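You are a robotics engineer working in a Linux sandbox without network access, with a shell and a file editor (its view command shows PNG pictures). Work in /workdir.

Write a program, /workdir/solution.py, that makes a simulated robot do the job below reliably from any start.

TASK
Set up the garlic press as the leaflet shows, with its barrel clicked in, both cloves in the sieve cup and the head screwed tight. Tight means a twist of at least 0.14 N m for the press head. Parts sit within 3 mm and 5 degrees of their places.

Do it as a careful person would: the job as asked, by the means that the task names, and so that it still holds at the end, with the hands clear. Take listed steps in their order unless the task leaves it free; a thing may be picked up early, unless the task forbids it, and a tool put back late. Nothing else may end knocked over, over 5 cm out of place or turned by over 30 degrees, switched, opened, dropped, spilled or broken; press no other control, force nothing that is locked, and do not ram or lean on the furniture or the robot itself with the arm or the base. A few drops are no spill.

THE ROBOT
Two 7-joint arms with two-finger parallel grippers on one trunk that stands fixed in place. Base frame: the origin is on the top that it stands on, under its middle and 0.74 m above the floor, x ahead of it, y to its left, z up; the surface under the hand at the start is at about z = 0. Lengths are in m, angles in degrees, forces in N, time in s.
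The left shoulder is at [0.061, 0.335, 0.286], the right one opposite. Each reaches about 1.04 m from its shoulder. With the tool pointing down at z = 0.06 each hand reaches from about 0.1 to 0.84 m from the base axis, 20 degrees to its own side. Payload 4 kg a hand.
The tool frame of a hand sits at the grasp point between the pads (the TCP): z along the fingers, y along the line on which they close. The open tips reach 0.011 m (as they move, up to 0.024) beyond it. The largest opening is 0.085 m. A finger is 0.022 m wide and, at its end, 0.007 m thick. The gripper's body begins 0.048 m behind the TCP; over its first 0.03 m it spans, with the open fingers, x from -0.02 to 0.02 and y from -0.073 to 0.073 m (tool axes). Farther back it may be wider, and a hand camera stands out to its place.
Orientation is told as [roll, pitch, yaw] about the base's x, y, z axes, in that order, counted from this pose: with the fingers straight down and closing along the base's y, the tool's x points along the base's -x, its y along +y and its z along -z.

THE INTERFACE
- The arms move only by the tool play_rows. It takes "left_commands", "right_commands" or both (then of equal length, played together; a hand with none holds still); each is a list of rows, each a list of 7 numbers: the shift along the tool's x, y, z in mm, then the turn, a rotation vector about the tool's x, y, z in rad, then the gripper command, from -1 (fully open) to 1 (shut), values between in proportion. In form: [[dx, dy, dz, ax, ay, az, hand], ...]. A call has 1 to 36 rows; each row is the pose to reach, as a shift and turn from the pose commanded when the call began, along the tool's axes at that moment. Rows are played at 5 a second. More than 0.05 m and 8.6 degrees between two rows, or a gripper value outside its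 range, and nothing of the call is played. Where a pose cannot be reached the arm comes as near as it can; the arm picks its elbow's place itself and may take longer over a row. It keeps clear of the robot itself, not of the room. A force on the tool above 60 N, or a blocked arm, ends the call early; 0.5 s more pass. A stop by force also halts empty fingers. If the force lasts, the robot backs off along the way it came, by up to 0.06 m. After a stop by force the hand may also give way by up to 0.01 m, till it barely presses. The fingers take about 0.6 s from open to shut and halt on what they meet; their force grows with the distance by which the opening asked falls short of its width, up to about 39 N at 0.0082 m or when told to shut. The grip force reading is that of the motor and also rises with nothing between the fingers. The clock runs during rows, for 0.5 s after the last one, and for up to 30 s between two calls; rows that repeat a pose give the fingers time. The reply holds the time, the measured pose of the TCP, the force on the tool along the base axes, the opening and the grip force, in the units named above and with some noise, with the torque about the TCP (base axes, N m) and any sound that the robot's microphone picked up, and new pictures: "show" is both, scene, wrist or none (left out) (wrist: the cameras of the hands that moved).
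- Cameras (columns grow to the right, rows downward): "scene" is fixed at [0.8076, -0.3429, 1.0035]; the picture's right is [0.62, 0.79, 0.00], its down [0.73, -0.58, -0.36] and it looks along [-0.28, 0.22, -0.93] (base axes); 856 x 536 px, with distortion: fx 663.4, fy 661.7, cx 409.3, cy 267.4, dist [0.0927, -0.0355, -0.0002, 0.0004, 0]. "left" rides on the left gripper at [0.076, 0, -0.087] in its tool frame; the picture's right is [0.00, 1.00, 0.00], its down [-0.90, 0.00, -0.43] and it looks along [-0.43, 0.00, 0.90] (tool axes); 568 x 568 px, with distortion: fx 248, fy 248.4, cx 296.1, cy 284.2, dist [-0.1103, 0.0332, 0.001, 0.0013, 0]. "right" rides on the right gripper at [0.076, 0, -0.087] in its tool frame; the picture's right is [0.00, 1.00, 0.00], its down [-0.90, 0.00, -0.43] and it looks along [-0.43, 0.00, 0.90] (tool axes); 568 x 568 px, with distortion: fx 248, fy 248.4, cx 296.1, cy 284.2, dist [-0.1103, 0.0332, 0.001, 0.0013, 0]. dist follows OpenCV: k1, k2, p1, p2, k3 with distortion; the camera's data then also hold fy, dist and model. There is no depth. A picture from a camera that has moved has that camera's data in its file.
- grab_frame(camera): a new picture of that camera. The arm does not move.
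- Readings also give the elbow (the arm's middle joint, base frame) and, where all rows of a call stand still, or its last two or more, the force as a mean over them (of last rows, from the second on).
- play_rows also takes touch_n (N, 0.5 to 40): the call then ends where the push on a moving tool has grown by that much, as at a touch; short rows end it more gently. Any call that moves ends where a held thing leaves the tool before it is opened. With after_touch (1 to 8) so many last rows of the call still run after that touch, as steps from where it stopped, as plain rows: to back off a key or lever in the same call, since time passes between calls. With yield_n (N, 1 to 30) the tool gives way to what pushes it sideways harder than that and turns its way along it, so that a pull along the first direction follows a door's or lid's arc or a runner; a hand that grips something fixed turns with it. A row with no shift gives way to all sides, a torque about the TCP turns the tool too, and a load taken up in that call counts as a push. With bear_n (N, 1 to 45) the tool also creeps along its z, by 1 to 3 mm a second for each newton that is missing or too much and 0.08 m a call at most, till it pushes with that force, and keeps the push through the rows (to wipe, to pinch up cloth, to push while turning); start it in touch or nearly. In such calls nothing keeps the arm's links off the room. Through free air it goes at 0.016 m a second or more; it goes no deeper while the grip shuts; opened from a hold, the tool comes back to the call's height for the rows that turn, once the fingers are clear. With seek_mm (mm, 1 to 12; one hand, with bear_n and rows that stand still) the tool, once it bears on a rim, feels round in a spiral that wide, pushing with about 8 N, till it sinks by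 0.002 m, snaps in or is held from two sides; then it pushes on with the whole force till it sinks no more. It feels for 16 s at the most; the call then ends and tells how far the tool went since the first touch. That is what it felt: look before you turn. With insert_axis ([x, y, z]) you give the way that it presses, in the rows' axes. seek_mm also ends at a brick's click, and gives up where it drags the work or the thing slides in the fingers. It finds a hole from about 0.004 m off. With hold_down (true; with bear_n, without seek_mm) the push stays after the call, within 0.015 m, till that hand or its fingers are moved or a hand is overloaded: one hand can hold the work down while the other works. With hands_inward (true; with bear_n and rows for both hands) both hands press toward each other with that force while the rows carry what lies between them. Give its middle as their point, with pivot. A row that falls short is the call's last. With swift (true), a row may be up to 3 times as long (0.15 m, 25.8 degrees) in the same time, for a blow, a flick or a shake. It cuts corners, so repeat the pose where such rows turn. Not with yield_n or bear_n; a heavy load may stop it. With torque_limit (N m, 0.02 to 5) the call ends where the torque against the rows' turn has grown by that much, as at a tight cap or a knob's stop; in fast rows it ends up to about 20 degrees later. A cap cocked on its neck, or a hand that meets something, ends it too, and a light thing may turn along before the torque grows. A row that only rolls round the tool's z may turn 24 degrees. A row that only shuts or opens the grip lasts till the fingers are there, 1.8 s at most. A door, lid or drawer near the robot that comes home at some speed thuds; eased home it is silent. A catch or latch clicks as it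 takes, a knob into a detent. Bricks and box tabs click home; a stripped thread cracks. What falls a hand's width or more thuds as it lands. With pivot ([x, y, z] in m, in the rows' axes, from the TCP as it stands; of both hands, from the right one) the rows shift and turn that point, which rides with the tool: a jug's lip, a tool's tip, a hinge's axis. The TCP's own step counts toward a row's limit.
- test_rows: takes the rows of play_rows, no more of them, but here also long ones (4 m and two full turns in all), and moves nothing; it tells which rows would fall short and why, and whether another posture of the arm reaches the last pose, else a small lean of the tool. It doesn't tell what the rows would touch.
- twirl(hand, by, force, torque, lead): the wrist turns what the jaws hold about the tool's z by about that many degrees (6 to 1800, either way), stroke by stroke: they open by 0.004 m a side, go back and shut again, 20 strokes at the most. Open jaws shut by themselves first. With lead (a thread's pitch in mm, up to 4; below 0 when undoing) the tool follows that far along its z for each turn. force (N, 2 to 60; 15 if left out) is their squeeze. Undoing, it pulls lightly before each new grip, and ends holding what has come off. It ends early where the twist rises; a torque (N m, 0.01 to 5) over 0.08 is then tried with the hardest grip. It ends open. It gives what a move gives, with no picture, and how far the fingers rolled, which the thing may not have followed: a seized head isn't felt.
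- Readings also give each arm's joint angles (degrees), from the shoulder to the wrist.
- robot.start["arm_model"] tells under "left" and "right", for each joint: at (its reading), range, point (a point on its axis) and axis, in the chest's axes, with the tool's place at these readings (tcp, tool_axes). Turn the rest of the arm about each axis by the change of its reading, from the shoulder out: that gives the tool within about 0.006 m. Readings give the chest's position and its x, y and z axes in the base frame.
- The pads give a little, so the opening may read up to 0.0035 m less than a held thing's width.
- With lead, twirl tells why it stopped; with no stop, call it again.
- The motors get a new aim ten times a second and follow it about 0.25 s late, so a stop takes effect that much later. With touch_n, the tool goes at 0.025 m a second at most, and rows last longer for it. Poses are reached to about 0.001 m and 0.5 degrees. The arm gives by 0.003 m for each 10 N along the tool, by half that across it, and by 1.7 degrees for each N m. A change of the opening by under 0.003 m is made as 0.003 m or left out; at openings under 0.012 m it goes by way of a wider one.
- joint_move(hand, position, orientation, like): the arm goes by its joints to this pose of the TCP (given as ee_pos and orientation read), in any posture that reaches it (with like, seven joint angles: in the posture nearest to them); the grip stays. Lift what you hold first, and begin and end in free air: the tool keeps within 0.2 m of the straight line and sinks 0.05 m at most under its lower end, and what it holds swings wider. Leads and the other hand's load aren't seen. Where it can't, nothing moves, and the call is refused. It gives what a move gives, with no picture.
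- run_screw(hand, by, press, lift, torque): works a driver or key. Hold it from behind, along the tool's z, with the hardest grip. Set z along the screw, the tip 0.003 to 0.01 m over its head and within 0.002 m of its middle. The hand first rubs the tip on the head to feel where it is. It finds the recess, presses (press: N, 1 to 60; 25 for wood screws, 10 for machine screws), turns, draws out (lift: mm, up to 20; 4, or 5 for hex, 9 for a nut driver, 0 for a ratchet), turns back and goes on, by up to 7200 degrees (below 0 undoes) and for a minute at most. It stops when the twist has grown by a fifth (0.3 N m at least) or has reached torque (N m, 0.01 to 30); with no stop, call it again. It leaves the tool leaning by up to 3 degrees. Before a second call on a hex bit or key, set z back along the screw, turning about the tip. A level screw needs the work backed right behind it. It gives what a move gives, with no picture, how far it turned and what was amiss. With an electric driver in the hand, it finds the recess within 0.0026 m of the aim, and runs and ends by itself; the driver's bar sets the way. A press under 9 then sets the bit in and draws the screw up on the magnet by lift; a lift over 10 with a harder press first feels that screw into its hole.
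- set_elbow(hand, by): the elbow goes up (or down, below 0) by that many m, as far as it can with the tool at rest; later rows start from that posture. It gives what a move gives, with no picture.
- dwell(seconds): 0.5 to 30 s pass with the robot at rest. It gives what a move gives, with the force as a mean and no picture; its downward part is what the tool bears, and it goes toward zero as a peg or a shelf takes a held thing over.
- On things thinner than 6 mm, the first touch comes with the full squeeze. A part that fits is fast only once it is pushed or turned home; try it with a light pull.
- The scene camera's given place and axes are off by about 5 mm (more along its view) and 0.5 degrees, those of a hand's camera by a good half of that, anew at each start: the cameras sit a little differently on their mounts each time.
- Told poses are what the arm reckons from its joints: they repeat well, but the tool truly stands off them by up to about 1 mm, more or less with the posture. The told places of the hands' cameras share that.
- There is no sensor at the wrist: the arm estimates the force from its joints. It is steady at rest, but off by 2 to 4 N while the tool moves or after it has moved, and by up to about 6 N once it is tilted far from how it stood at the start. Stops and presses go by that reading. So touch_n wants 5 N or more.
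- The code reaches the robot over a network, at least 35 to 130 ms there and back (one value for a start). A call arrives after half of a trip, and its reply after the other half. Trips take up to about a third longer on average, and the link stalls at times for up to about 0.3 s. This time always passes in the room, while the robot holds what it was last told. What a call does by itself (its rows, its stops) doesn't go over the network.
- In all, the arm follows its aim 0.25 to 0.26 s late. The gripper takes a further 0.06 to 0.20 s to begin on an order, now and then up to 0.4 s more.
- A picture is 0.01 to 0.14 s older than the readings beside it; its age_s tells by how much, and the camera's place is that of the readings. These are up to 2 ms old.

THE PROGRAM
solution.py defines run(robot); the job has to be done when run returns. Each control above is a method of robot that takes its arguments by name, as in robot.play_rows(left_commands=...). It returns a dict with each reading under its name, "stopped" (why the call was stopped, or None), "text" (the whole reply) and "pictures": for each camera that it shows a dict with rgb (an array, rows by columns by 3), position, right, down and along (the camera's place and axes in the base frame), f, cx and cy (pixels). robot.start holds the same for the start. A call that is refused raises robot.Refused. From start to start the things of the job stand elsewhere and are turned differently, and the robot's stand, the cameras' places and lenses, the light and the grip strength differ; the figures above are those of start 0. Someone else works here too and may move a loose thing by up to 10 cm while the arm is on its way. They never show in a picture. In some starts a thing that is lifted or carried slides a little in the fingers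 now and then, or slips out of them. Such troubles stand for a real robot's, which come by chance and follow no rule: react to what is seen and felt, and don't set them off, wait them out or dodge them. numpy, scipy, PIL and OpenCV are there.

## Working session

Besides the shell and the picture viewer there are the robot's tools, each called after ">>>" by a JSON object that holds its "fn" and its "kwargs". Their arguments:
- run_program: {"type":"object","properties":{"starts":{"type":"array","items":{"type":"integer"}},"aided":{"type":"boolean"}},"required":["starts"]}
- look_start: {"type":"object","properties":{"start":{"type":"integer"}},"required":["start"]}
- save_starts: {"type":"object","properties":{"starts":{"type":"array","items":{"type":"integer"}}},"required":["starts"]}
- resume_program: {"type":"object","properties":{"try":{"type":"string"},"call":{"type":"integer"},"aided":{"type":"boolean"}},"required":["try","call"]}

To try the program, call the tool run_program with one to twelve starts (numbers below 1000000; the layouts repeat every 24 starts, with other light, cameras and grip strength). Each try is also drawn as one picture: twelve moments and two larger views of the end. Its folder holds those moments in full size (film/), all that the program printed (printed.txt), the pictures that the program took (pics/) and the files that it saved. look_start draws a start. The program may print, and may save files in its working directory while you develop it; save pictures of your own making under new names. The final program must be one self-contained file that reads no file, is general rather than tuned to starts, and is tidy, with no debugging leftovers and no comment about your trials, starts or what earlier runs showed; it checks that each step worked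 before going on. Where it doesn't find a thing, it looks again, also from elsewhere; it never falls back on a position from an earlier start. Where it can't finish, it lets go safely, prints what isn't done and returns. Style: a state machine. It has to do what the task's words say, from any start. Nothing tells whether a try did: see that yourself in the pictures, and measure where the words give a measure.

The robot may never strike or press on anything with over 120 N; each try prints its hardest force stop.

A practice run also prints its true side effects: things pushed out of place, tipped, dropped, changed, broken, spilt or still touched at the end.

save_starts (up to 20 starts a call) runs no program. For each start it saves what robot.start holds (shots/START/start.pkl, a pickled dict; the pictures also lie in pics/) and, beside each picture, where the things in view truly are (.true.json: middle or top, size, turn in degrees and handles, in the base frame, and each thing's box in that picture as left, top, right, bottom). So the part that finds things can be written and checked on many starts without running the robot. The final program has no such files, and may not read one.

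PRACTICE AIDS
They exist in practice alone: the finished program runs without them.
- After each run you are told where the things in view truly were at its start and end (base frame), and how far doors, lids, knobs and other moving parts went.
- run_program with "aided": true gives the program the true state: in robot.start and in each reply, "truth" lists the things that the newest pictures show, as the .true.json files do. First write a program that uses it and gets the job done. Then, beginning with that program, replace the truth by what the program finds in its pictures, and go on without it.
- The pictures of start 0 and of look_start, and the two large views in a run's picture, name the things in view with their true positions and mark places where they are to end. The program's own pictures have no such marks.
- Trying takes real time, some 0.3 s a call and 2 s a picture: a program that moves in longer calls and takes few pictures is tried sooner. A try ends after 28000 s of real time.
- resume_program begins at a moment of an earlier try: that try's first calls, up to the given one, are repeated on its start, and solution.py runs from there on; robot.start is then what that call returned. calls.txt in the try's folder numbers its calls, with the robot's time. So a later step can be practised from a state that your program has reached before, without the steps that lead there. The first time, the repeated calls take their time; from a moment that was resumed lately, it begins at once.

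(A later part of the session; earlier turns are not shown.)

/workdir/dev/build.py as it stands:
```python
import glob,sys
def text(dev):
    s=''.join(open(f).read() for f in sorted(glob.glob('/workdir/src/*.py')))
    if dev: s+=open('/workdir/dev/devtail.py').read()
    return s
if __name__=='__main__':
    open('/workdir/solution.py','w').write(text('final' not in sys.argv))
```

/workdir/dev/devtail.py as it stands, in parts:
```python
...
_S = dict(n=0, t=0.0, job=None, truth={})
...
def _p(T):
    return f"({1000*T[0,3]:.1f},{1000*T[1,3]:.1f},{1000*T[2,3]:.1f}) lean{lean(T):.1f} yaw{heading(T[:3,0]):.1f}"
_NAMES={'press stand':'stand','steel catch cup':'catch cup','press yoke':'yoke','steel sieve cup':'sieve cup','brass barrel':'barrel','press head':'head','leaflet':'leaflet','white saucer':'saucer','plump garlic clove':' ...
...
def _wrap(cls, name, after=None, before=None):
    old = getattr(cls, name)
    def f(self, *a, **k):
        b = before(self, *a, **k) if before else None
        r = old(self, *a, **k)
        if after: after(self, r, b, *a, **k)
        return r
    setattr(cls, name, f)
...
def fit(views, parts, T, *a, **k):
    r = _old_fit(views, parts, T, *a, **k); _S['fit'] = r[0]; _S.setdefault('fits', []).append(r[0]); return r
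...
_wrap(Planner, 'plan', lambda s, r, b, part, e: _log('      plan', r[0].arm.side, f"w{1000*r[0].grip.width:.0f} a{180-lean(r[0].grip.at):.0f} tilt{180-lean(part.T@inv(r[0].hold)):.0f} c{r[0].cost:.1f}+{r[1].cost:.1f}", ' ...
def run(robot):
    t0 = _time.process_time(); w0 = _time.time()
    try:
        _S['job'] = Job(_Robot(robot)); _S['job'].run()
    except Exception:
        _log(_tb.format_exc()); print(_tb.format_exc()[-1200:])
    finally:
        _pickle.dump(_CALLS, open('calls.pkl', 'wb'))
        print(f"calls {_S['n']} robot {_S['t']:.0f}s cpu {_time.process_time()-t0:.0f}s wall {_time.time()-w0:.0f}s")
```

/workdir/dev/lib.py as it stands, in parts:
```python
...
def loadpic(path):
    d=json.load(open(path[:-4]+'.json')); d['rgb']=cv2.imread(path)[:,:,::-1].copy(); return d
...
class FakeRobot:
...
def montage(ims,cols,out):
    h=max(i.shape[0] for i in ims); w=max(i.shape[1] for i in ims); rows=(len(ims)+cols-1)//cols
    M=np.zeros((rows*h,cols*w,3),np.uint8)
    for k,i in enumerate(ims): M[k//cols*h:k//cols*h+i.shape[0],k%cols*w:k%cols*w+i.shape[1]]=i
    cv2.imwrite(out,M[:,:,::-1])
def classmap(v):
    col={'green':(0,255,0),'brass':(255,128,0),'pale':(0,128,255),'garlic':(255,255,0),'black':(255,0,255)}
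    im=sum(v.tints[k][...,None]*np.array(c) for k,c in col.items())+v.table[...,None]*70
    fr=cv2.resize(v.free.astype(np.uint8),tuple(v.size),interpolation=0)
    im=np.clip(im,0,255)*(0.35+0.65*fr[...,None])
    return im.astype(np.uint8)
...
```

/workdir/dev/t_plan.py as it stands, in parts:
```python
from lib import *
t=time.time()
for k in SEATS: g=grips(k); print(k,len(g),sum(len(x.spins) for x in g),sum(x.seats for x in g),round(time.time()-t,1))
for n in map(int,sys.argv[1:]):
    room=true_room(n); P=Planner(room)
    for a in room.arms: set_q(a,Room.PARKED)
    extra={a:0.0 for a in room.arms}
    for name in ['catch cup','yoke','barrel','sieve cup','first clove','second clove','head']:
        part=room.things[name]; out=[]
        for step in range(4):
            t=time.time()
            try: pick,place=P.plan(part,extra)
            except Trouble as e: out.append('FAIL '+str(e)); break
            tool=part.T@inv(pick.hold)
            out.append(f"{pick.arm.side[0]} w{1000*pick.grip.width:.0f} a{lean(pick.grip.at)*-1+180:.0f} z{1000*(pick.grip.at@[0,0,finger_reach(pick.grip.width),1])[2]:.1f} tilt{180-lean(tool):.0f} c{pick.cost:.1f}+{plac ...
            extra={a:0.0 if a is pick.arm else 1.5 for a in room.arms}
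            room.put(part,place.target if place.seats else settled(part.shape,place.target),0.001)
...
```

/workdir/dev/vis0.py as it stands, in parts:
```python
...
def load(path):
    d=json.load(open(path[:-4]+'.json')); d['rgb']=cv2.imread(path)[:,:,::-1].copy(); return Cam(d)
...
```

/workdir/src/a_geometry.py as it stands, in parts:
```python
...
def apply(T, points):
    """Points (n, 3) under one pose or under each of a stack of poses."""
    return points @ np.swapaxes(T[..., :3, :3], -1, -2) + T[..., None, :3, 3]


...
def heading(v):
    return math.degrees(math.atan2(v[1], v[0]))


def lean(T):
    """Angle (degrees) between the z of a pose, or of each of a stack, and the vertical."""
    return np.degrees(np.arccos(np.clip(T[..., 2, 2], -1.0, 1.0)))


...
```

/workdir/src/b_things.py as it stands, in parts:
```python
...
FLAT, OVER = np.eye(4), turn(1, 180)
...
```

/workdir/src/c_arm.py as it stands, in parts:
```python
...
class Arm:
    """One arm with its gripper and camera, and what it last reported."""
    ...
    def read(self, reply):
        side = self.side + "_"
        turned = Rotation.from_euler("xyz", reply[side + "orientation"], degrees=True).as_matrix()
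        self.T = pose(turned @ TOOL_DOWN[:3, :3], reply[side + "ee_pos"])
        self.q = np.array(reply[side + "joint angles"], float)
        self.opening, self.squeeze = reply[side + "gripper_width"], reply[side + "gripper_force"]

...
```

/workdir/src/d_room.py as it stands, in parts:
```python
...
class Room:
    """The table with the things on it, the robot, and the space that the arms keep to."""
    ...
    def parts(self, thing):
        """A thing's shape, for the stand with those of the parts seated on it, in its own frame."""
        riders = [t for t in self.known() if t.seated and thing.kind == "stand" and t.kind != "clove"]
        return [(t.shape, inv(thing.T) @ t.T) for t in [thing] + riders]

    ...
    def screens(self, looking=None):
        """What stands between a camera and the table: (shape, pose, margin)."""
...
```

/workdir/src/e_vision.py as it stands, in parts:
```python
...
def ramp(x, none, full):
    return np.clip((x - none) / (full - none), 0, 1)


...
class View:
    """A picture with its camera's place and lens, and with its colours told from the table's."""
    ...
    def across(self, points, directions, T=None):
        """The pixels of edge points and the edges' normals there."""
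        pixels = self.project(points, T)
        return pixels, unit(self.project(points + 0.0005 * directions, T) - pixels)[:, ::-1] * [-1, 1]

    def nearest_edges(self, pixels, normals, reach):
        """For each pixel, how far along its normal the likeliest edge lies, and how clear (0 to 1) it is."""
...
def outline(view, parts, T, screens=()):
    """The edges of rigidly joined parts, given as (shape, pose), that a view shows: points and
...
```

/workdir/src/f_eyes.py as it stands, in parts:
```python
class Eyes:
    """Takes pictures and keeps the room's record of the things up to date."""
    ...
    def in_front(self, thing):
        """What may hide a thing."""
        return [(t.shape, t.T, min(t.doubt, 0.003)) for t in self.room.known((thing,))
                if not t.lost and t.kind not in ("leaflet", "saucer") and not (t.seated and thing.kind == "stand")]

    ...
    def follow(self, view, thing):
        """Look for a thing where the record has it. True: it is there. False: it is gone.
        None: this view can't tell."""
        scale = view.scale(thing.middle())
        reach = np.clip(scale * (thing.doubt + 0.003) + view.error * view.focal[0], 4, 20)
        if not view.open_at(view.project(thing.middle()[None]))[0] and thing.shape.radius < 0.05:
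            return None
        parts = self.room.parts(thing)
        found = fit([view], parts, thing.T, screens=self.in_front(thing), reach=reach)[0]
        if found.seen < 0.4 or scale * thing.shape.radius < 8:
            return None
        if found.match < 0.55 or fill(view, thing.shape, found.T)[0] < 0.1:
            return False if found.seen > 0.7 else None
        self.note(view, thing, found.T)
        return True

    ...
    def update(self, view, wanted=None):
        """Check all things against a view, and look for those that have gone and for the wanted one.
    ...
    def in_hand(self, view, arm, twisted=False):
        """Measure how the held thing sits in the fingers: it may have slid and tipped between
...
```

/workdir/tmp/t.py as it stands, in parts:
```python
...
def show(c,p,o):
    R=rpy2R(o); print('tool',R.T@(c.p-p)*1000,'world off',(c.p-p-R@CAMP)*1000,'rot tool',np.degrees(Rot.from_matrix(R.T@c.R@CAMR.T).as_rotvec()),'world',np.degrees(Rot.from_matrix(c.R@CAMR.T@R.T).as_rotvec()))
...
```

>>> {"fn": "run_program", "kwargs": {"starts": [1], "aided": true}}

```text
start 1: the program ran to its end; ended at 3 s after 3 calls; force stops 0; side effects: none; picture: runs/017_start1/film.png
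truly, at the start (base frame, m): press stand middle [0.452, -0.216, 0.044], turned -95.0 degrees; steel catch cup middle [0.501, -0.063, 0.016], turned 105.0 degrees; press yoke middle [0.706, -0.064, 0.005], turned 47.0 degrees; steel sieve cup middle [0.85, -0.231, 0.022], turned -141.0 degrees; plump garlic clove middle [0.252, -0.045, 0.011], turned 6.0 degrees; plump garlic clove middle [0.289, -0.036, 0.011], turned 22.0 degrees; brass barrel middle [0.72, -0.248, 0.029], turned -80.0 degrees; press head middle [0.598, -0.246, 0.027], turned 102.0 degrees; leaflet middle [0.571, 0.219, 0.133], turned 5.0 degrees; white saucer middle [0.272, -0.041, 0.008], turned 13.0 degrees
truly, at the end (base frame, m): press stand middle [0.452, -0.216, 0.044], turned -95.0 degrees; steel catch cup middle [0.501, -0.063, 0.016], turned 105.0 degrees; press yoke middle [0.706, -0.064, 0.005], turned 47.0 degrees; steel sieve cup middle [0.85, -0.231, 0.022], turned -141.0 degrees; plump garlic clove middle [0.252, -0.045, 0.011], turned 6.0 degrees; plump garlic clove middle [0.289, -0.036, 0.011], turned 22.0 degrees; brass barrel middle [0.72, -0.248, 0.029], turned -80.0 degrees; press head middle [0.598, -0.246, 0.027], turned 102.0 degrees; leaflet middle [0.571, 0.219, 0.133], turned 5.0 degrees; white saucer middle [0.272, -0.041, 0.008], turned 13.0 degrees
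Traceback (most recent call last):
  File "solution.py", line 1907, in run
    _S['job'] = Job(_Robot(robot)); _S['job'].run()
                                    ~~~~~~~~~~~~~^^
  File "solution.py", line 1462, in run
    state = getattr(self, state.name.lower())()
  File "solution.py", line 1886, in f
    try: return old(self)
                ~~~^^^^^^
  File "solution.py", line 1539, in survey
    self.eyes.search(self.eyes.look(), [self.things["leaflet"]])
                     ~~~~~~~~~~~~~~^^
  File "solution.py", line 1091, in look
    reply = self.robot.grab_frame(camera=camera)
  File "solution.py", line 1863, in f
    _S['n'] += 1; _S['t'] = r['t']; _CALLS.append((name, kw, s.strip(r)))
                            ~^^^^^
KeyError: 't'

calls 3 robot 2s cpu 0s wall 2s
```

```bash
cd /workdir; cat dev/exlib.py | cut -c1-240; cat dev/base0.py | cut -c1-200 | head -40; python - <<'E'
import pickle
c=pickle.load(open('/workdir/runs/017_start1/calls.pkl','rb'))
print(c[-1][2]['text'])
E
ls runs/017_start1 runs/017_start1/pics; cat runs/017_start1/calls.txt; cat runs/017_start1/pics/003_scene.json
```

```text
np.set_printoptions(precision=4,suppress=True,linewidth=200)
def G(w): return float(np.clip(1-w/0.0425,-1,1))
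def D(yaw,pitch=0): return rpy2R([0,pitch,yaw])
class X(Arm):
    def __init__(s,robot,side):
        Arm.__init__(s,robot,side); s.T={}; s.note(robot.start); s.g=G(robot.start[side+'_gripper_width'])
    def note(s,r):
        cl=[t for t in r.get('truth',[]) if 'clove' in t['name']]
        for t in r.get('truth',[]): s.T[t['name']]=t
        if cl: s.cl=cl
    def t(s,name): return [t for k,t in s.T.items() if name in k][0]
    def c(s,name): return np.array(s.t(name)['centre'])
    def see(s,*names,cam=None):
        r=s.robot.grab_frame(camera=cam or s.side); s.note(r)
        for n in names:
            for t in r['truth']:
                if n in t['name']: print('  T',t['name'],t['centre'],t['yaw'],t['tilt'],t['foot_top_z'],{k:v for k,v in t.items() if k not in('name','centre','yaw','tilt','foot_top_z','box','size')})
    def rep(s,tag,r):
        s.last=r
        print(tag,'t',r['t'],'p',r[s.side+'_ee_pos'],'o',r[s.side+'_orientation'],'F',r[s.side+'_force'],'M',r[s.side+'_moment'],'w',r[s.side+'_gripper_width'],r[s.side+'_gripper_force']); extra(r)
    def mv(s,p=None,R=None,g=None,step=0.04,ang=8,n=None,hold=1,tag='mv',**kw):
        p=s.p if p is None else np.array(p); R=s.R if R is None else R; g=s.g if g is None else g
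        while True:
            rows=s.rows(p,R,g,step,ang,n,hold)
            if len(rows)<=36: r=s.play(rows,**kw); break
            s.play(rows[:30])
        if 'bear_n' in kw: s.sync()
        if tag!='mv' or r['stopped']: s.rep(tag,r)
        else: extra(r)
        return r
    def up(s,dz,**kw): return s.mv(s.p+[0,0,dz],**kw)
    def travel(s,p,R,z=0.22):
        if s.p[2]<z: s.mv([*s.p[:2],z])
        assert any(jm(s,[p[0],p[1],max(z,p[2])],R,psis=[-20,-10,0,10,20]) for _ in range(3)); s.mv(p)
import numpy as np, cv2, pickle, math
from scipy.spatial.transform import Rotation as Rot
R0=np.diag([-1.,1.,-1.])
def rpy2R(o): return Rot.from_euler('xyz',o,degrees=True).as_matrix()@R0
def R2rpy(R): return Rot.from_matrix(R@R0.T).as_euler('xyz',degrees=True)
def unit(v): v=np.asarray(v,float); return v/np.linalg.norm(v)
CAMP=np.array([0.076,0,-0.087]); CAMR=np.array([[0,1,0],[-0.902,0,-0.432],[-0.432,0,0.902]]).T
def look_pose(campos,target,right):
    a=unit(np.array(target)-campos); r=np.array(right,float); r=unit(r-a*(r@a)); d=np.cross(a,r)
    C=np.array([r,d,a]).T; R=C@CAMR.T
    R=Rot.from_matrix(R).as_matrix()
    return np.array(campos)-R@CAMP,R
class Arm:
    def __init__(s,robot,side):
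        s.robot=robot; s.side=side; s.last=robot.start; s.g=-1; s.sync(); s.n=0
    def meas(s): return np.array(s.last[s.side+'_ee_pos']),rpy2R(s.last[s.side+'_orientation'])
    def sync(s): s.p,s.R=s.meas()
    def rows(s,p,R,g,step=0.04,ang=8,n=None,hold=0):
        d=s.R.T@(np.array(p)-s.p); rv=Rot.from_matrix(s.R.T@R).as_rotvec()
        n=n or max(1,math.ceil(np.linalg.norm(d)/step),math.ceil(np.degrees(np.linalg.norm(rv))/ang))
        r=[list(map(float,[*(d*1000*k/n),*(rv*k/n),g])) for k in range(1,n+1)]
        return r+[r[-1]]*hold
    def play(s,rows,**kw):
        s.last=s.robot.play_rows(**{s.side+'_commands':rows},**kw)
        r=np.array(rows[-1]); s.g=rows[-1][6]
        if s.last['stopped']: s.sync()
        else: s.p,s.R=s.p+s.R@r[:3]/1000,s.R@Rot.from_rotvec(r[3:6]).as_matrix()
        return s.last
    def go(s,p=None,R=None,g=None,step=0.04,ang=8,n=None,hold=1,**kw):
        p=s.p if p is None else np.array(p); R=s.R if R is None else R; g=s.g if g is None else g
        while True:
            rows=s.rows(p,R,g,step,ang,n,hold)
            if len(rows)<=36: r=s.play(rows,**kw); break
            s.play(rows[:30])
        mp,mR=s.meas()
        print('go',np.round(p,4),np.round(R2rpy(R),1),'err',np.round((mp-p)*1000,1),round(np.degrees(Rot.from_matrix(mR.T@R).magnitude()),1),'F',r[s.side+'_force'],'M',r[s.side+'_moment'],'w',r[s.side
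        return r
    def pic(s,name=None):
        r=s.robot.grab_frame(camera=s.side); s.n+=1
        return r['pictures'][s.side]
t: 2.5
left_ee_pos: [0.543, 0.0106, 0.3597]
left_orientation: [0.0, 0.0, 0.0]
left_force: [-0.1, -0.3, 0.4]
left_moment: [-0.07, -0.1, 0.08]
left_gripper_width: 0.0851
left_gripper_force: 0.1
left_joint angles: [27.9, 41.0, -16.6, 38.3, 11.0, 101.7, 141.8]
left_elbow: [0.3061, 0.206, 0.604]
right_ee_pos: [0.4426, -0.3167, 0.3596]
right_orientation: [-0.1, -0.2, -0.1]
right_force: [0.4, 0.1, 1.0]
right_moment: [0.0, 0.14, -0.13]
right_gripper_width: 0.0851
right_gripper_force: 0.0
right_joint angles: [-49.8, 35.4, -93.1, 84.8, 35.7, 95.9, 140.3]
right_elbow: [0.205, -0.52, 0.6319]
right joints allow a turn about the tool's z of: [350.0, -50.0]
chest position: [-0.0001, 0.0001, 0.2857]
chest axes: [[1.0, 0.0, 0.0], [0.0, 1.0, 0.0], [0.0, 0.0, 1.0]]
runs/017_start1:
calls.pkl
calls.txt
film
film.png
log.txt
pics
printed.txt
solution.py

runs/017_start1/pics:
000_left.json
000_left.png
000_right.json
000_right.png
000_scene.json
000_scene.png
003_scene.json
003_scene.png
1 1.4 s play_rows
2 2.5 s play_rows
3 2.6 s grab_frame
{"position": [0.7337, -0.4272, 0.9644], "right": [0.829, 0.5593, 0.0], "down": [0.5303, -0.786, -0.3179], "along": [-0.1778, 0.2635, -0.9481], "f": 473.8, "cx": 409.3, "cy": 267.4, "fy": 472.6, "dist": [0.0927, -0.0355, -0.0002, 0.0004, 0], "model": "radial", "age_s": 0.035}
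```

```bash
cd /workdir; python - <<'E'
p='src/f_eyes.py'; s=open(p).read()
s=s.replace('''        reply = self.robot.grab_frame(camera=camera)
        for each in self.room.arms:
            each.read(reply)
        picture = reply["pictures"][camera]
''','''        picture = self.robot.grab_frame(camera=camera)["pictures"][camera]
''')
open(p,'w').write(s)
p='dev/devtail.py'; s=open(p).read()
s=s.replace("_S['t'] = r['t'];","_S['t'] = r.get('t', _S['t']);")
open(p,'w').write(s)
E
python dev/build.py
```

```text
(no output)
```

>>> {"fn": "run_program", "kwargs": {"starts": [1], "aided": true}}

```text
start 1: the program ran to its end; ended at 241 s after 147 calls; force stops 0; side effects: none; picture: runs/018_start1/film.png
truly, at the start (base frame, m): press stand middle [0.452, -0.216, 0.044], turned -95.0 degrees; steel catch cup middle [0.501, -0.063, 0.016], turned 105.0 degrees; press yoke middle [0.706, -0.064, 0.005], turned 47.0 degrees; steel sieve cup middle [0.85, -0.231, 0.022], turned -141.0 degrees; plump garlic clove middle [0.252, -0.045, 0.011], turned 6.0 degrees; plump garlic clove middle [0.289, -0.036, 0.011], turned 22.0 degrees; brass barrel middle [0.72, -0.248, 0.029], turned -80.0 degrees; press head middle [0.598, -0.246, 0.027], turned 102.0 degrees; leaflet middle [0.571, 0.219, 0.133], turned 5.0 degrees; white saucer middle [0.272, -0.041, 0.008], turned 13.0 degrees
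truly, at the end (base frame, m): press stand middle [0.452, -0.216, 0.044], turned -95.0 degrees; steel catch cup middle [0.501, -0.063, 0.016], turned 105.0 degrees; press yoke middle [0.706, -0.064, 0.005], turned 47.0 degrees; steel sieve cup middle [0.85, -0.231, 0.022], turned -141.0 degrees; plump garlic clove middle [0.252, -0.045, 0.011], turned 6.0 degrees; plump garlic clove middle [0.289, -0.036, 0.011], turned 22.0 degrees; brass barrel middle [0.72, -0.248, 0.029], turned -80.0 degrees; press head middle [0.598, -0.246, 0.027], turned 102.0 degrees
20:approach: the catch cup isn't seen before the hand
29:approach: the catch cup isn't seen before the hand
38:approach: the catch cup isn't seen before the hand
47:approach: the catch cup isn't seen before the hand
56:approach: the catch cup isn't seen before the hand
65:approach: the catch cup isn't seen before the hand
74:approach: the catch cup isn't seen before the hand
83:approach: the catch cup isn't seen before the hand
92:approach: the catch cup isn't seen before the hand
101:approach: the catch cup isn't seen before the hand
110:approach: the catch cup isn't seen before the hand
119:approach: the catch cup isn't seen before the hand
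128:approach: the catch cup isn't seen before the hand
137:approach: the catch cup isn't seen before the hand
146:approach: the catch cup isn't seen before the hand
Not done: the catch cup is not in place; the yoke is not in place; the barrel is not in place; the sieve cup is not in place; the first clove is not in place; the second clove is not in place; the head is not in place; the barrel is not clicked in; the head is not tight. Last trouble: the catch cup isn't seen before the hand
calls 147 robot 241s cpu 98s wall 223s
```

```bash
cd /workdir; head -110 runs/018_start1/log.txt | cut -c1-220; ls runs/018_start1/pics | head -30
```

```text
[  0    0.0] STATE SURVEY 
[  1    1.4]     play_ l 4  [542.9, 10.6, 360.1] [0.0, 0.0, 0.0] F [0.0, -0.1, 0.4] Mz 0.08 w 0.0851 0.2 q7 141.7 
[  2    2.5]     play_ r 3  [442.6, -316.7, 359.6] [-0.1, -0.2, -0.1] F [0.4, 0.1, 1.0] Mz -0.13 w 0.0851 0.0 q7 140.3 
[  3    2.5]    pic scene
[  3    2.5]       search leaflet (576.8,225.0,-0.2) lean0.1 yaw5.3  ERR[ 5.7  7.2 -1. ] true tilt0 yaw5.0
[  4    7.7]     joint l 0  [297.8, 329.0, 603.0] [-12.6, -15.8, 40.0] F [1.2, -1.8, 0.0] Mz 0.22 w 0.0851 0.1 q7 140.7 
[  5   12.6]     joint r 0  [297.3, -328.7, 603.3] [13.0, -15.1, -41.6] F [-0.7, 0.6, -0.9] Mz -0.14 w 0.0851 0.0 q7 139.6 
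[  6   12.6]    pic scene
[  6   12.6]       search stand (454.6,-212.8,0.0) lean0.0 yaw85.2  ERR[2.5 3.2 0. ] true tilt0 yaw-95.0
[  6   12.6]       search saucer (274.8,-37.9,-0.0) lean0.0 yaw0.0
[  6   12.6]       search catch cup (504.6,-58.5,0.0) lean0.0 yaw-0.0  ERR[3.6 4.5 0. ] true tilt0 yaw105.0
[  6   12.6]       search yoke (710.3,-59.7,5.0) lean0.0 yaw47.4  ERR[ 4.3  4.3 -0. ] true tilt0 yaw47.0
[  6   12.6]       search barrel (724.0,-245.6,-0.0) lean0.0 yaw-0.0  ERR[ 4.   2.4 -0. ] true tilt0 yaw-80.0
[  6   12.6]       search sieve cup (855.2,-228.0,0.0) lean0.0 yaw0.0  ERR[5.2 3.  0. ] true tilt0 yaw-141.0
[  6   12.6]       search head (636.6,-247.3,27.0) lean90.0 yaw94.9  ERR[ 3.9  3.8 -0. ] true tilt90 yaw102.0
[  6   12.6]       search first clove (254.7,-43.4,11.2) lean0.0 yaw-92.3  ERR[2.7 1.6 0.2] true tilt9 yaw6.0
[  6   12.6]       search second clove (291.9,-31.0,11.2) lean0.0 yaw-62.7  ERR[2.9 5.  0.2] true tilt9 yaw22.0
[  6   12.6] STATE NEXT 
[  6   12.6] STATE INSPECT catch cup
[  7   26.6]     joint r 0  [475.6, -234.5, 203.7] [0.0, 5.1, -45.0] F [-1.3, 1.3, 0.8] Mz -0.11 w 0.0851 0.1 q7 127.7 
[  8   26.6]    pic right
[  8   26.6]       follow stand True m0.88 s1.00 M4.7 (453.2,-218.7,-0.5) lean0.0 yaw85.2 d9.1   ERR[ 1.2 -2.7 -0.5] true tilt0 yaw-95.0
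[  8   26.6]       follow catch cup True m0.59 s1.00 M3.9 (502.5,-66.0,0.0) lean0.0 yaw-0.0 d11.0   ERR[ 1.5 -3.   0. ] true tilt0 yaw105.0
[  8   26.6]       follow yoke True m0.79 s1.00 M3.2 (706.5,-67.7,4.9) lean0.0 yaw47.2 d18.2   ERR[ 0.5 -3.7 -0.1] true tilt0 yaw47.0
[  8   26.6]       follow head True m0.77 s0.81 M4.1 (632.5,-252.4,27.0) lean90.0 yaw51.3 d13.2   ERR[-0.2 -1.5 -0. ] true tilt90 yaw102.0
[  9   32.5]     joint r 0  [428.1, -244.1, 163.8] [0.0, 5.1, -135.0] F [-0.5, -0.9, -1.2] Mz -0.03 w 0.0851 0.1 q7 37.1 
[ 10   32.5]    pic right
[ 11   39.0]     joint r 0  [427.9, -194.1, 163.6] [0.2, 4.8, 135.2] F [0.2, 0.1, -0.6] Mz -0.13 w 0.0851 0.1 q7 -71.9 
[ 12   39.0]    pic right
[ 13   43.6]     joint r 0  [478.1, -193.3, 163.9] [0.2, 5.0, 44.9] F [0.8, 1.1, 0.1] Mz -0.04 w 0.0851 0.1 q7 -141.4 
[ 14   43.6]    pic right
[ 14   43.6]       follow stand True m0.90 s1.00 M4.8 (452.5,-216.5,-0.4) lean0.1 yaw85.3 d1.2   ERR[ 0.4 -0.5 -0.4] true tilt0 yaw-95.0
[ 14   43.6]       follow catch cup True m0.62 s1.00 M4.4 (501.2,-63.3,0.0) lean0.0 yaw-0.0 d1.5   ERR[ 0.2 -0.3  0. ] true tilt0 yaw105.0
[ 14   43.6]       follow yoke True m0.95 s1.00 M4.4 (707.8,-63.5,4.8) lean0.0 yaw47.2 d2.5   ERR[ 1.8  0.5 -0.2] true tilt0 yaw47.0
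[ 14   43.6]       follow head True m0.80 s0.78 M4.3 (633.3,-250.6,26.9) lean90.0 yaw25.2 d1.8   ERR[ 0.6  0.2 -0.1] true tilt90 yaw102.0
[ 14   43.6]       follow stand True m0.88 s1.00 M4.7 (452.8,-216.5,-0.5) lean0.2 yaw85.5 d1.1   ERR[ 0.7 -0.4 -0.5] true tilt0 yaw-95.0
[ 14   43.6]       follow saucer True m0.59 s1.00 M1.5 (275.4,-46.0,-0.1) lean0.0 yaw0.0 d2.0   ERR[ 3.4 -5.  -0.6] true tilt0 yaw13.0
[ 14   43.6]       follow catch cup True m0.56 s0.97 M3.3 (501.4,-63.5,-0.0) lean0.0 yaw-0.0 d1.3   ERR[ 0.4 -0.5 -0. ] true tilt0 yaw105.0
[ 14   43.6]       follow head True m0.72 s1.00 M4.6 (633.9,-251.1,26.8) lean90.0 yaw29.9 d1.4   ERR[ 1.3  0.1 -0.2] true tilt90 yaw102.0
[ 14   43.6]       follow first clove True m0.62 s1.00 M1.1 (257.6,-48.4,11.2) lean0.0 yaw-90.4 d2.1   ERR[ 5.6 -3.4  0.2] true tilt9 yaw6.0
[ 14   43.6]       follow second clove True m0.56 s1.00 M0.8 (292.7,-39.3,11.2) lean0.0 yaw-61.1 d1.9   ERR[ 3.7 -3.3  0.2] true tilt9 yaw22.0
[ 14   43.6]       follow stand True m0.88 s1.00 M4.7 (452.9,-216.1,-0.4) lean0.2 yaw85.4 d1.1   ERR[ 0.7  0.  -0.4] true tilt0 yaw-95.0
[ 14   43.6]       follow saucer True m0.78 s0.88 M2.4 (274.4,-44.4,-0.2) lean0.1 yaw-0.1 d2.3   ERR[ 2.4 -3.4 -0.7] true tilt0 yaw13.0
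[ 14   43.6]       follow catch cup True m0.56 s1.00 M3.4 (501.9,-62.5,-0.0) lean0.0 yaw-0.0 d1.5   ERR[ 0.9  0.5 -0. ] true tilt0 yaw105.0
[ 14   43.6]       follow yoke True m0.84 s0.52 M1.9 (706.8,-63.2,4.7) lean0.0 yaw47.1 d2.3   ERR[ 0.8  0.8 -0.3] true tilt0 yaw47.0
[ 14   43.6]       follow head True m0.68 s0.96 M3.9 (633.7,-250.6,26.8) lean90.0 yaw35.6 d1.3   ERR[ 1.1  0.4 -0.3] true tilt90 yaw102.0
[ 14   43.6]       follow first clove True m0.80 s1.00 M1.9 (253.3,-45.7,11.2) lean0.0 yaw-87.8 d2.4   ERR[ 1.3 -0.7  0.2] true tilt9 yaw6.0
[ 14   43.6]       follow second clove True m0.75 s1.00 M1.6 (290.3,-35.8,11.2) lean0.0 yaw-63.5 d2.3   ERR[1.3 0.2 0.2] true tilt9 yaw22.0
[ 14   43.6]       follow stand True m0.88 s1.00 M4.7 (452.5,-216.1,-0.5) lean0.2 yaw85.4 d1.1   ERR[ 0.4 -0.  -0.5] true tilt0 yaw-95.0
[ 14   43.6]       follow saucer True m0.93 s0.71 M2.6 (273.2,-44.0,-0.3) lean0.1 yaw-0.2 d2.0   ERR[ 1.2 -3.  -0.8] true tilt0 yaw13.0
[ 14   43.6]       follow catch cup True m0.64 s0.77 M3.6 (501.1,-63.0,-0.0) lean0.0 yaw-0.0 d1.6   ERR[ 0.1  0.  -0. ] true tilt0 yaw105.0
[ 14   43.6]       follow yoke True m0.93 s0.72 M2.9 (706.9,-63.4,4.7) lean0.0 yaw46.9 d2.7   ERR[ 0.9  0.6 -0.3] true tilt0 yaw47.0
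[ 14   43.6]       follow head True m0.81 s0.76 M4.3 (632.4,-250.3,26.7) lean90.0 yaw38.6 d1.6   ERR[-0.3  0.3 -0.3] true tilt90 yaw102.0
[ 14   43.6]       follow first clove True m0.84 s1.00 M1.9 (251.6,-46.0,11.2) lean0.0 yaw-93.0 d2.1   ERR[-0.4 -1.   0.2] true tilt9 yaw6.0
[ 14   43.6]       follow second clove True m0.66 s1.00 M1.1 (290.5,-40.2,11.2) lean0.0 yaw-61.2 d2.0   ERR[ 1.5 -4.2  0.2] true tilt9 yaw22.0
[ 14   43.6]       calibrated [-0.11 -2.33 -2.61 -0.23  0.22 -0.13] m0.66 s1.00 M1.1
[ 14   43.6] STATE NEXT catch cup
[ 14   43.6] STATE PLAN catch cup
[ 14   43.6]       plan right w53 a0 tilt0 c0.5+0.7 SEAT (452.5,-216.1,14.5) lean0.2 yaw10.4
[ 14   43.6] STATE APPROACH catch cup
[ 15   48.2]     joint r 0  [501.0, -62.8, 122.8] [-0.1, 0.2, 89.9] F [-1.1, -0.3, -0.7] Mz -0.15 w 0.0851 0.1 q7 -120.9 
[ 16   49.6]     play_ r 3  [501.1, -62.8, 123.8] [-0.1, 0.2, 89.9] F [0.7, 0.8, -1.4] Mz -0.19 w 0.0692 0.1 q7 -120.8 
[ 17   50.5]     play_ r 2  [501.1, -62.8, 123.8] [0.2, -0.2, 89.9] F [-0.5, 2.1, -1.6] Mz -0.18 w 0.0692 0.1 q7 -120.3 
[ 18   50.5]    pic right
[ 18   50.5]       follow stand True m0.79 s0.55 M2.1 (453.0,-215.7,0.3) lean0.1 yaw85.4 d1.0   ERR[1.  0.3 0.3] true tilt0 yaw-95.0
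[ 18   50.5]       follow saucer True m0.85 s0.70 M2.2 (274.9,-43.5,-0.3) lean0.1 yaw-0.4 d2.0   ERR[ 2.9 -2.5 -0.8] true tilt0 yaw13.0
[ 18   50.5]       follow catch cup True m0.66 s1.00 M5.1 (502.0,-62.6,-0.0) lean0.0 yaw0.0 d1.0   ERR[ 1.   0.4 -0. ] true tilt0 yaw105.0
[ 18   50.5]       follow yoke True m0.90 s1.00 M4.2 (707.2,-62.9,4.4) lean0.1 yaw47.6 d1.8   ERR[ 1.2  1.1 -0.6] true tilt0 yaw47.0
[ 18   50.5]       follow first clove True m0.88 s1.00 M1.9 (252.1,-45.6,11.2) lean0.0 yaw-94.3 d2.2   ERR[ 0.1 -0.6  0.2] true tilt9 yaw6.0
[ 18   50.5]       follow second clove True m0.60 s1.00 M0.8 (292.7,-39.0,11.2) lean0.0 yaw-59.4 d1.9   ERR[ 3.7 -3.   0.2] true tilt9 yaw22.0
[ 19   52.4]     play_ r 4  [502.2, -63.5, 73.6] [-0.1, 0.0, 90.1] F [0.5, 0.2, -0.7] Mz -0.13 w 0.0692 0.1 q7 -120.0 
[ 20   52.4]    pic right
[ 20   52.4]       follow stand True m0.88 s0.50 M2.3 (453.2,-215.6,0.2) lean0.1 yaw85.4 d0.8   ERR[1.2 0.4 0.2] true tilt0 yaw-95.0
[ 20   52.4]       follow catch cup False m0.53 s1.00 M3.0 (502.3,-62.3,-0.0) lean0.0 yaw0.1 d1.0   ERR[ 1.3  0.7 -0. ] true tilt0 yaw105.0
[ 20   52.4]       follow yoke True m0.91 s0.76 M3.1 (707.9,-63.0,4.3) lean0.0 yaw47.3 d1.9   ERR[ 1.9  1.  -0.7] true tilt0 yaw47.0
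[ 20   52.4]       search catch cup LOST
[ 20   52.4] TROUBLE approach Trouble("the catch cup isn't seen before the hand")
[ 20   52.4] STATE RECOVER catch cup
[ 21   56.2]     play_ r 3  [502.4, -63.4, 103.2] [-0.1, 0.0, 90.1] F [-0.1, 0.0, -2.2] Mz -0.17 w 0.0692 0.0 q7 -119.9 
[ 22   57.5]     play_ r 3  [502.4, -63.4, 103.2] [-0.1, 0.0, 90.1] F [-0.1, -0.1, -2.2] Mz -0.19 w 0.0851 0.0 q7 -119.9 
[ 22   57.5] STATE NEXT catch cup
[ 22   57.5] STATE SEARCH catch cup
[ 23   57.5]    pic right
[ 23   57.5]       follow stand True m0.82 s0.53 M2.2 (453.2,-215.6,0.2) lean0.1 yaw85.4 d0.9   ERR[1.3 0.5 0.2] true tilt0 yaw-95.0
[ 23   57.5]       follow saucer True m0.91 s0.56 M2.0 (275.8,-43.7,-0.4) lean0.1 yaw-0.4 d2.0   ERR[ 3.8 -2.7 -0.9] true tilt0 yaw13.0
[ 23   57.5]       follow yoke True m0.93 s1.00 M4.3 (707.6,-62.9,4.1) lean0.1 yaw47.7 d1.8   ERR[ 1.6  1.1 -0.9] true tilt0 yaw47.0
[ 23   57.5]       follow second clove True m0.67 s1.00 M1.0 (292.2,-38.6,11.2) lean0.0 yaw-60.7 d1.9   ERR[ 3.2 -2.6  0.2] true tilt9 yaw22.0
[ 23   57.5]       search catch cup (502.3,-62.6,-0.1) lean0.0 yaw-0.0  ERR[ 1.3  0.4 -0.1] true tilt0 yaw105.0
[ 23   57.5] STATE NEXT catch cup
[ 23   57.5] STATE PLAN catch cup
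[ 23   57.5]       plan right w53 a0 tilt0 c0.3+0.6 SEAT (453.2,-215.6,15.2) lean0.1 yaw10.4
[ 23   57.5] STATE APPROACH catch cup
[ 24   61.5]     joint r 0  [501.9, -62.7, 123.6] [-0.1, 0.0, 90.1] F [-0.5, -0.8, -1.0] Mz -0.22 w 0.0851 0.2 q7 -119.9 
[ 25   63.0]     play_ r 3  [502.0, -62.7, 123.6] [-0.1, 0.0, 90.1] F [-0.5, -0.9, -0.9] Mz -0.22 w 0.0692 0.1 q7 -119.9 
[ 26   64.0]     play_ r 2  [502.0, -62.7, 123.6] [-0.1, 0.0, 90.1] F [-0.6, -0.9, -0.9] Mz -0.22 w 0.0692 0.1 q7 -119.9 
[ 27   64.0]    pic right
[ 27   64.0]       follow stand True m0.81 s0.55 M2.2 (453.0,-215.7,0.2) lean0.1 yaw85.3 d1.0   ERR[1.1 0.3 0.2] true tilt0 yaw-95.0
[ 27   64.0]       follow saucer True m0.84 s0.69 M2.1 (275.1,-43.4,-0.5) lean0.1 yaw-0.5 d2.0   ERR[ 3.1 -2.4 -1. ] true tilt0 yaw13.0
[ 27   64.0]       follow catch cup True m0.64 s1.00 M4.8 (502.1,-62.6,-0.1) lean0.0 yaw-0.0 d1.0   ERR[ 1.1  0.4 -0.1] true tilt0 yaw105.0
[ 27   64.0]       follow yoke True m0.96 s1.00 M4.7 (707.6,-63.0,3.7) lean0.1 yaw47.8 d1.8   ERR[ 1.6  1.  -1.3] true tilt0 yaw47.0
[ 27   64.0]       follow first clove True m0.79 s1.00 M1.6 (252.4,-45.8,11.2) lean0.0 yaw-95.6 d2.2   ERR[ 0.4 -0.8  0.2] true tilt9 yaw6.0
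[ 27   64.0]       follow second clove True m0.62 s1.00 M0.9 (291.6,-39.7,11.2) lean0.0 yaw-60.6 d1.9   ERR[ 2.6 -3.7  0.2] true tilt9 yaw22.0
[ 28   65.8]     play_ r 4  [502.0, -62.2, 72.9] [0.0, 0.1, 89.6] F [-0.2, 1.5, -1.2] Mz 0.0 w 0.0692 0.0 q7 -120.0 
[ 29   65.8]    pic right
[ 29   65.8]       follow stand True m0.86 s0.50 M2.2 (453.1,-215.6,0.3) lean0.1 yaw85.4 d0.8   ERR[1.2 0.4 0.3] true tilt0 yaw-95.0
[ 29   65.8]       follow catch cup False m0.51 s1.00 M2.6 (502.2,-62.4,-0.1) lean0.0 yaw-0.0 d1.0   ERR[ 1.2  0.6 -0.1] true tilt0 yaw105.0
[ 29   65.8]       follow yoke True m0.94 s0.76 M3.3 (708.2,-63.0,3.8) lean0.1 yaw47.3 d1.9   ERR[ 2.2  1.  -1.2] true tilt0 yaw47.0
[ 29   65.8]       follow second clove True m0.74 s0.58 M0.7 (292.5,-39.9,11.2) lean0.0 yaw-59.2 d2.0   ERR[ 3.5 -3.9  0.2] true tilt9 yaw22.0
[ 29   65.8]       search catch cup LOST
[ 29   65.8] TROUBLE approach Trouble("the catch cup isn't seen before the hand")
000_left.json
000_left.png
000_right.json
000_right.png
000_scene.json
000_scene.png
003_scene.json
003_scene.png
007_scene.json
007_scene.png
010_right.json
010_right.png
013_right.json
013_right.png
016_right.json
016_right.png
018_right.json
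018_right.png
023_right.json
023_right.png
025_right.json
025_right.png
029_right.json
029_right.png
034_right.json
034_right.png
036_right.json
036_right.png
040_right.json
040_right.png
```

```bash
cd /workdir; python - <<'E'
p='dev/devtail.py'; s=open(p).read()
s=s.replace('''yaw{heading(T[:3,0]):.1f}"''','''yaw{heading(T[:3,0] if lean(T) < 45 else T[:3,2]):.1f}"''')
s=s.replace('''def run(robot):
    t0''','''_LOOKS = {}
def _snap(eyes, view, b, arm=None):
    _LOOKS[_S['n']] = dict(order=len(_LOOKS), side=arm.side if arm else 'scene', T=view.T.copy(), error=view.error, truth=_S['truth'],
        arms=[dict(T=a.T, q=a.q, opening=a.opening, mount=a.mount, calibrated=a.calibrated, load=a.load and a.load.name, hold=a.hold) for a in eyes.room.arms],
        things={k: dict(T=t.T, doubt=t.doubt, lost=t.lost, seated=t.seated) for k, t in eyes.room.things.items()})
_wrap(Eyes, 'look', _snap)
def run(robot):
    t0''')
s=s.replace("        _pickle.dump(_CALLS, open('calls.pkl', 'wb'))\n","        _pickle.dump(_CALLS, open('calls.pkl', 'wb')); _pickle.dump(_LOOKS, open('looks.pkl', 'wb'))\n")
open(p,'w').write(s)
open('dev/lib.py','a').write('''
def rundir(r): return r if '/' in str(r) else glob.glob(f'/workdir/runs/{int(str(r).split("_")[0]):03d}_start{str(r).split("_")[1] if "_" in str(r) else "*"}')[0]
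def looks(r): return pickle.load(open(rundir(r)+'/looks.pkl','rb'))
def picfile(r,n):
    d=rundir(r); return [f for f in sorted(glob.glob(d+'/pics/*.png'),key=lambda f:int(f.split('/')[-1].split('_')[0])) if '/000_' not in f][looks(r)[n]['order']]
def moment(r,n):
    """room, eyes, arm, view as at picture n of a run"""
    d=rundir(r); L=looks(r)[n]; st=pickle.load(open(d+'/calls.pkl','rb'))[0][2]
    rb=FakeRobot(st); arms=[Arm(rb,s,None) for s in('left','right')]; room=Room(arms)
    for k,t in L['things'].items(): room.things[k].__dict__.update(t)
    for a,x in zip(arms,L['arms']): a.__dict__.update(x); a.load=x['load'] and room.things[x['load']]
    arm={'left':arms[0],'right':arms[1]}.get(L['side'])
    v=View(loadpic(picfile(r,n)),L['T'],room.screens(arm)); v.error=L['error']; v.truth=L['truth']
    return room,Eyes(rb,room),arm,v
def showfit(v,parts,T,screens=(),size=400,margin=1.25):
    """zoomed crop; green = supported edge points, red = unsupported"""
    P,D,_,_=outline(v,parts,T,screens); u,nrm=v.across(apply(T,P),D@T[:3,:3].T)
    miss,clear=v.nearest_edges(u,nrm,1.5); sup=clear*ramp(np.abs(miss),1.6,0.8)
    c=(u.min(0)+u.max(0))/2; half=np.ptp(u,axis=0).max()/2*margin; k=size/2/half
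    M=np.array([[k,0,size/2-k*c[0]],[0,k,size/2-k*c[1]]]); im=cv2.warpAffine(v.rgb.astype(np.uint8),M,(size,size),flags=cv2.INTER_CUBIC); raw=im.copy()
    for p,s_ in zip(u@M[:,:2].T+M[:,2],sup): cv2.circle(im,tuple(np.round(p*16).astype(int)),18,(int(255*(1-s_)),int(255*s_),0),-1,cv2.LINE_AA,4)
    return raw,im
''')
open('dev/show.py','w').write('''from lib import *
# show.py run  n:thing ...   -> tmp/m.png (raw | fit)
ims=[]
for a in sys.argv[2:]:
    n,name=a.split(':'); room,eyes,arm,v=moment(sys.argv[1],int(n))
    if not name: ims+=[cv2.resize(v.rgb.astype(np.uint8),(400,400) if arm else (400,250)),cv2.resize(classmap(v),(400,400) if arm else (400,250))]; continue
    t=[t for k,t in room.things.items() if k.startswith(name)][0]
    if arm and arm.load is t:
        try: eyes.in_hand(v,arm)
        except Trouble as e: print(e)
        f=fit([v],[(t.shape,FLAT)],t.T,np.full(6,1e-5),screens=eyes.in_front(t),reach=2)[0]
    else: f=fit([v],room.parts(t),t.T,screens=eyes.in_front(t),reach=8)[0]
    print(a,f'm{f.match:.2f} s{f.seen:.2f} M{f.merit:.1f}',np.round(1000*f.T[:3,3],1))
    ims+=showfit(v,room.parts(t),f.T,eyes.in_front(t))
montage(ims,4,'/workdir/tmp/m.png')
''')
p='src/f_eyes.py'; s=open(p).read()
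s=s.replace("found.match < 0.55 or fill","found.match < 0.4 or fill")
open(p,'w').write(s)
E
python dev/build.py
```

```text
(no output)
```

>>> {"fn": "run_program", "kwargs": {"starts": [1], "aided": true}}

```text
start 1: the program ran to its end; ended at 665 s after 562 calls; force stops 0; side effects: none; picture: runs/019_start1/film.png
truly, at the start (base frame, m): press stand middle [0.452, -0.216, 0.044], turned -95.0 degrees; steel catch cup middle [0.501, -0.063, 0.016], turned 105.0 degrees; press yoke middle [0.706, -0.064, 0.005], turned 47.0 degrees; steel sieve cup middle [0.85, -0.231, 0.022], turned -141.0 degrees; plump garlic clove middle [0.252, -0.045, 0.011], turned 6.0 degrees; plump garlic clove middle [0.289, -0.036, 0.011], turned 22.0 degrees; brass barrel middle [0.72, -0.248, 0.029], turned -80.0 degrees; press head middle [0.598, -0.246, 0.027], turned 102.0 degrees; leaflet middle [0.571, 0.219, 0.133], turned 5.0 degrees; white saucer middle [0.272, -0.041, 0.008], turned 13.0 degrees
truly, at the end (base frame, m): press stand middle [0.452, -0.216, 0.044], turned -95.0 degrees; steel catch cup middle [0.452, -0.216, 0.031], turned 115.0 degrees; press yoke middle [0.452, -0.216, 0.075], turned 85.0 degrees; steel sieve cup middle [0.85, -0.231, 0.022], turned -141.0 degrees; plump garlic clove middle [0.252, -0.045, 0.011], turned 6.0 degrees; plump garlic clove middle [0.289, -0.036, 0.011], turned 22.0 degrees; brass barrel middle [0.451, -0.216, 0.098], turned 100.0 degrees; press head middle [0.598, -0.246, 0.027], turned 102.0 degrees
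143:fit: the barrel's hexagon doesn't drop in
205:fit: the barrel's hexagon doesn't drop in
267:fit: the barrel's hexagon doesn't drop in
329:fit: the barrel's hexagon doesn't drop in
389:fit: the barrel's hexagon doesn't drop in
451:fit: the barrel's hexagon doesn't drop in
509:fit: the barrel's hexagon doesn't drop in
558:fit: the right arm stopped short: stopped in row 2 (right hand): it sank and bears again, or is held from two sides; the commanded pose is now the measured one
Not done: the barrel is not in place; the sieve cup is not in place; the first clove is not in place; the second clove is not in place; the head is not in place; the barrel is not clicked in; the head is not tight. Last trouble: the right arm stopped short: stopped in row 2 (right hand): it sank and bears again, or is held from two sides; the commanded pose is now the measured one
calls 562 robot 665s cpu 72s wall 634s
```

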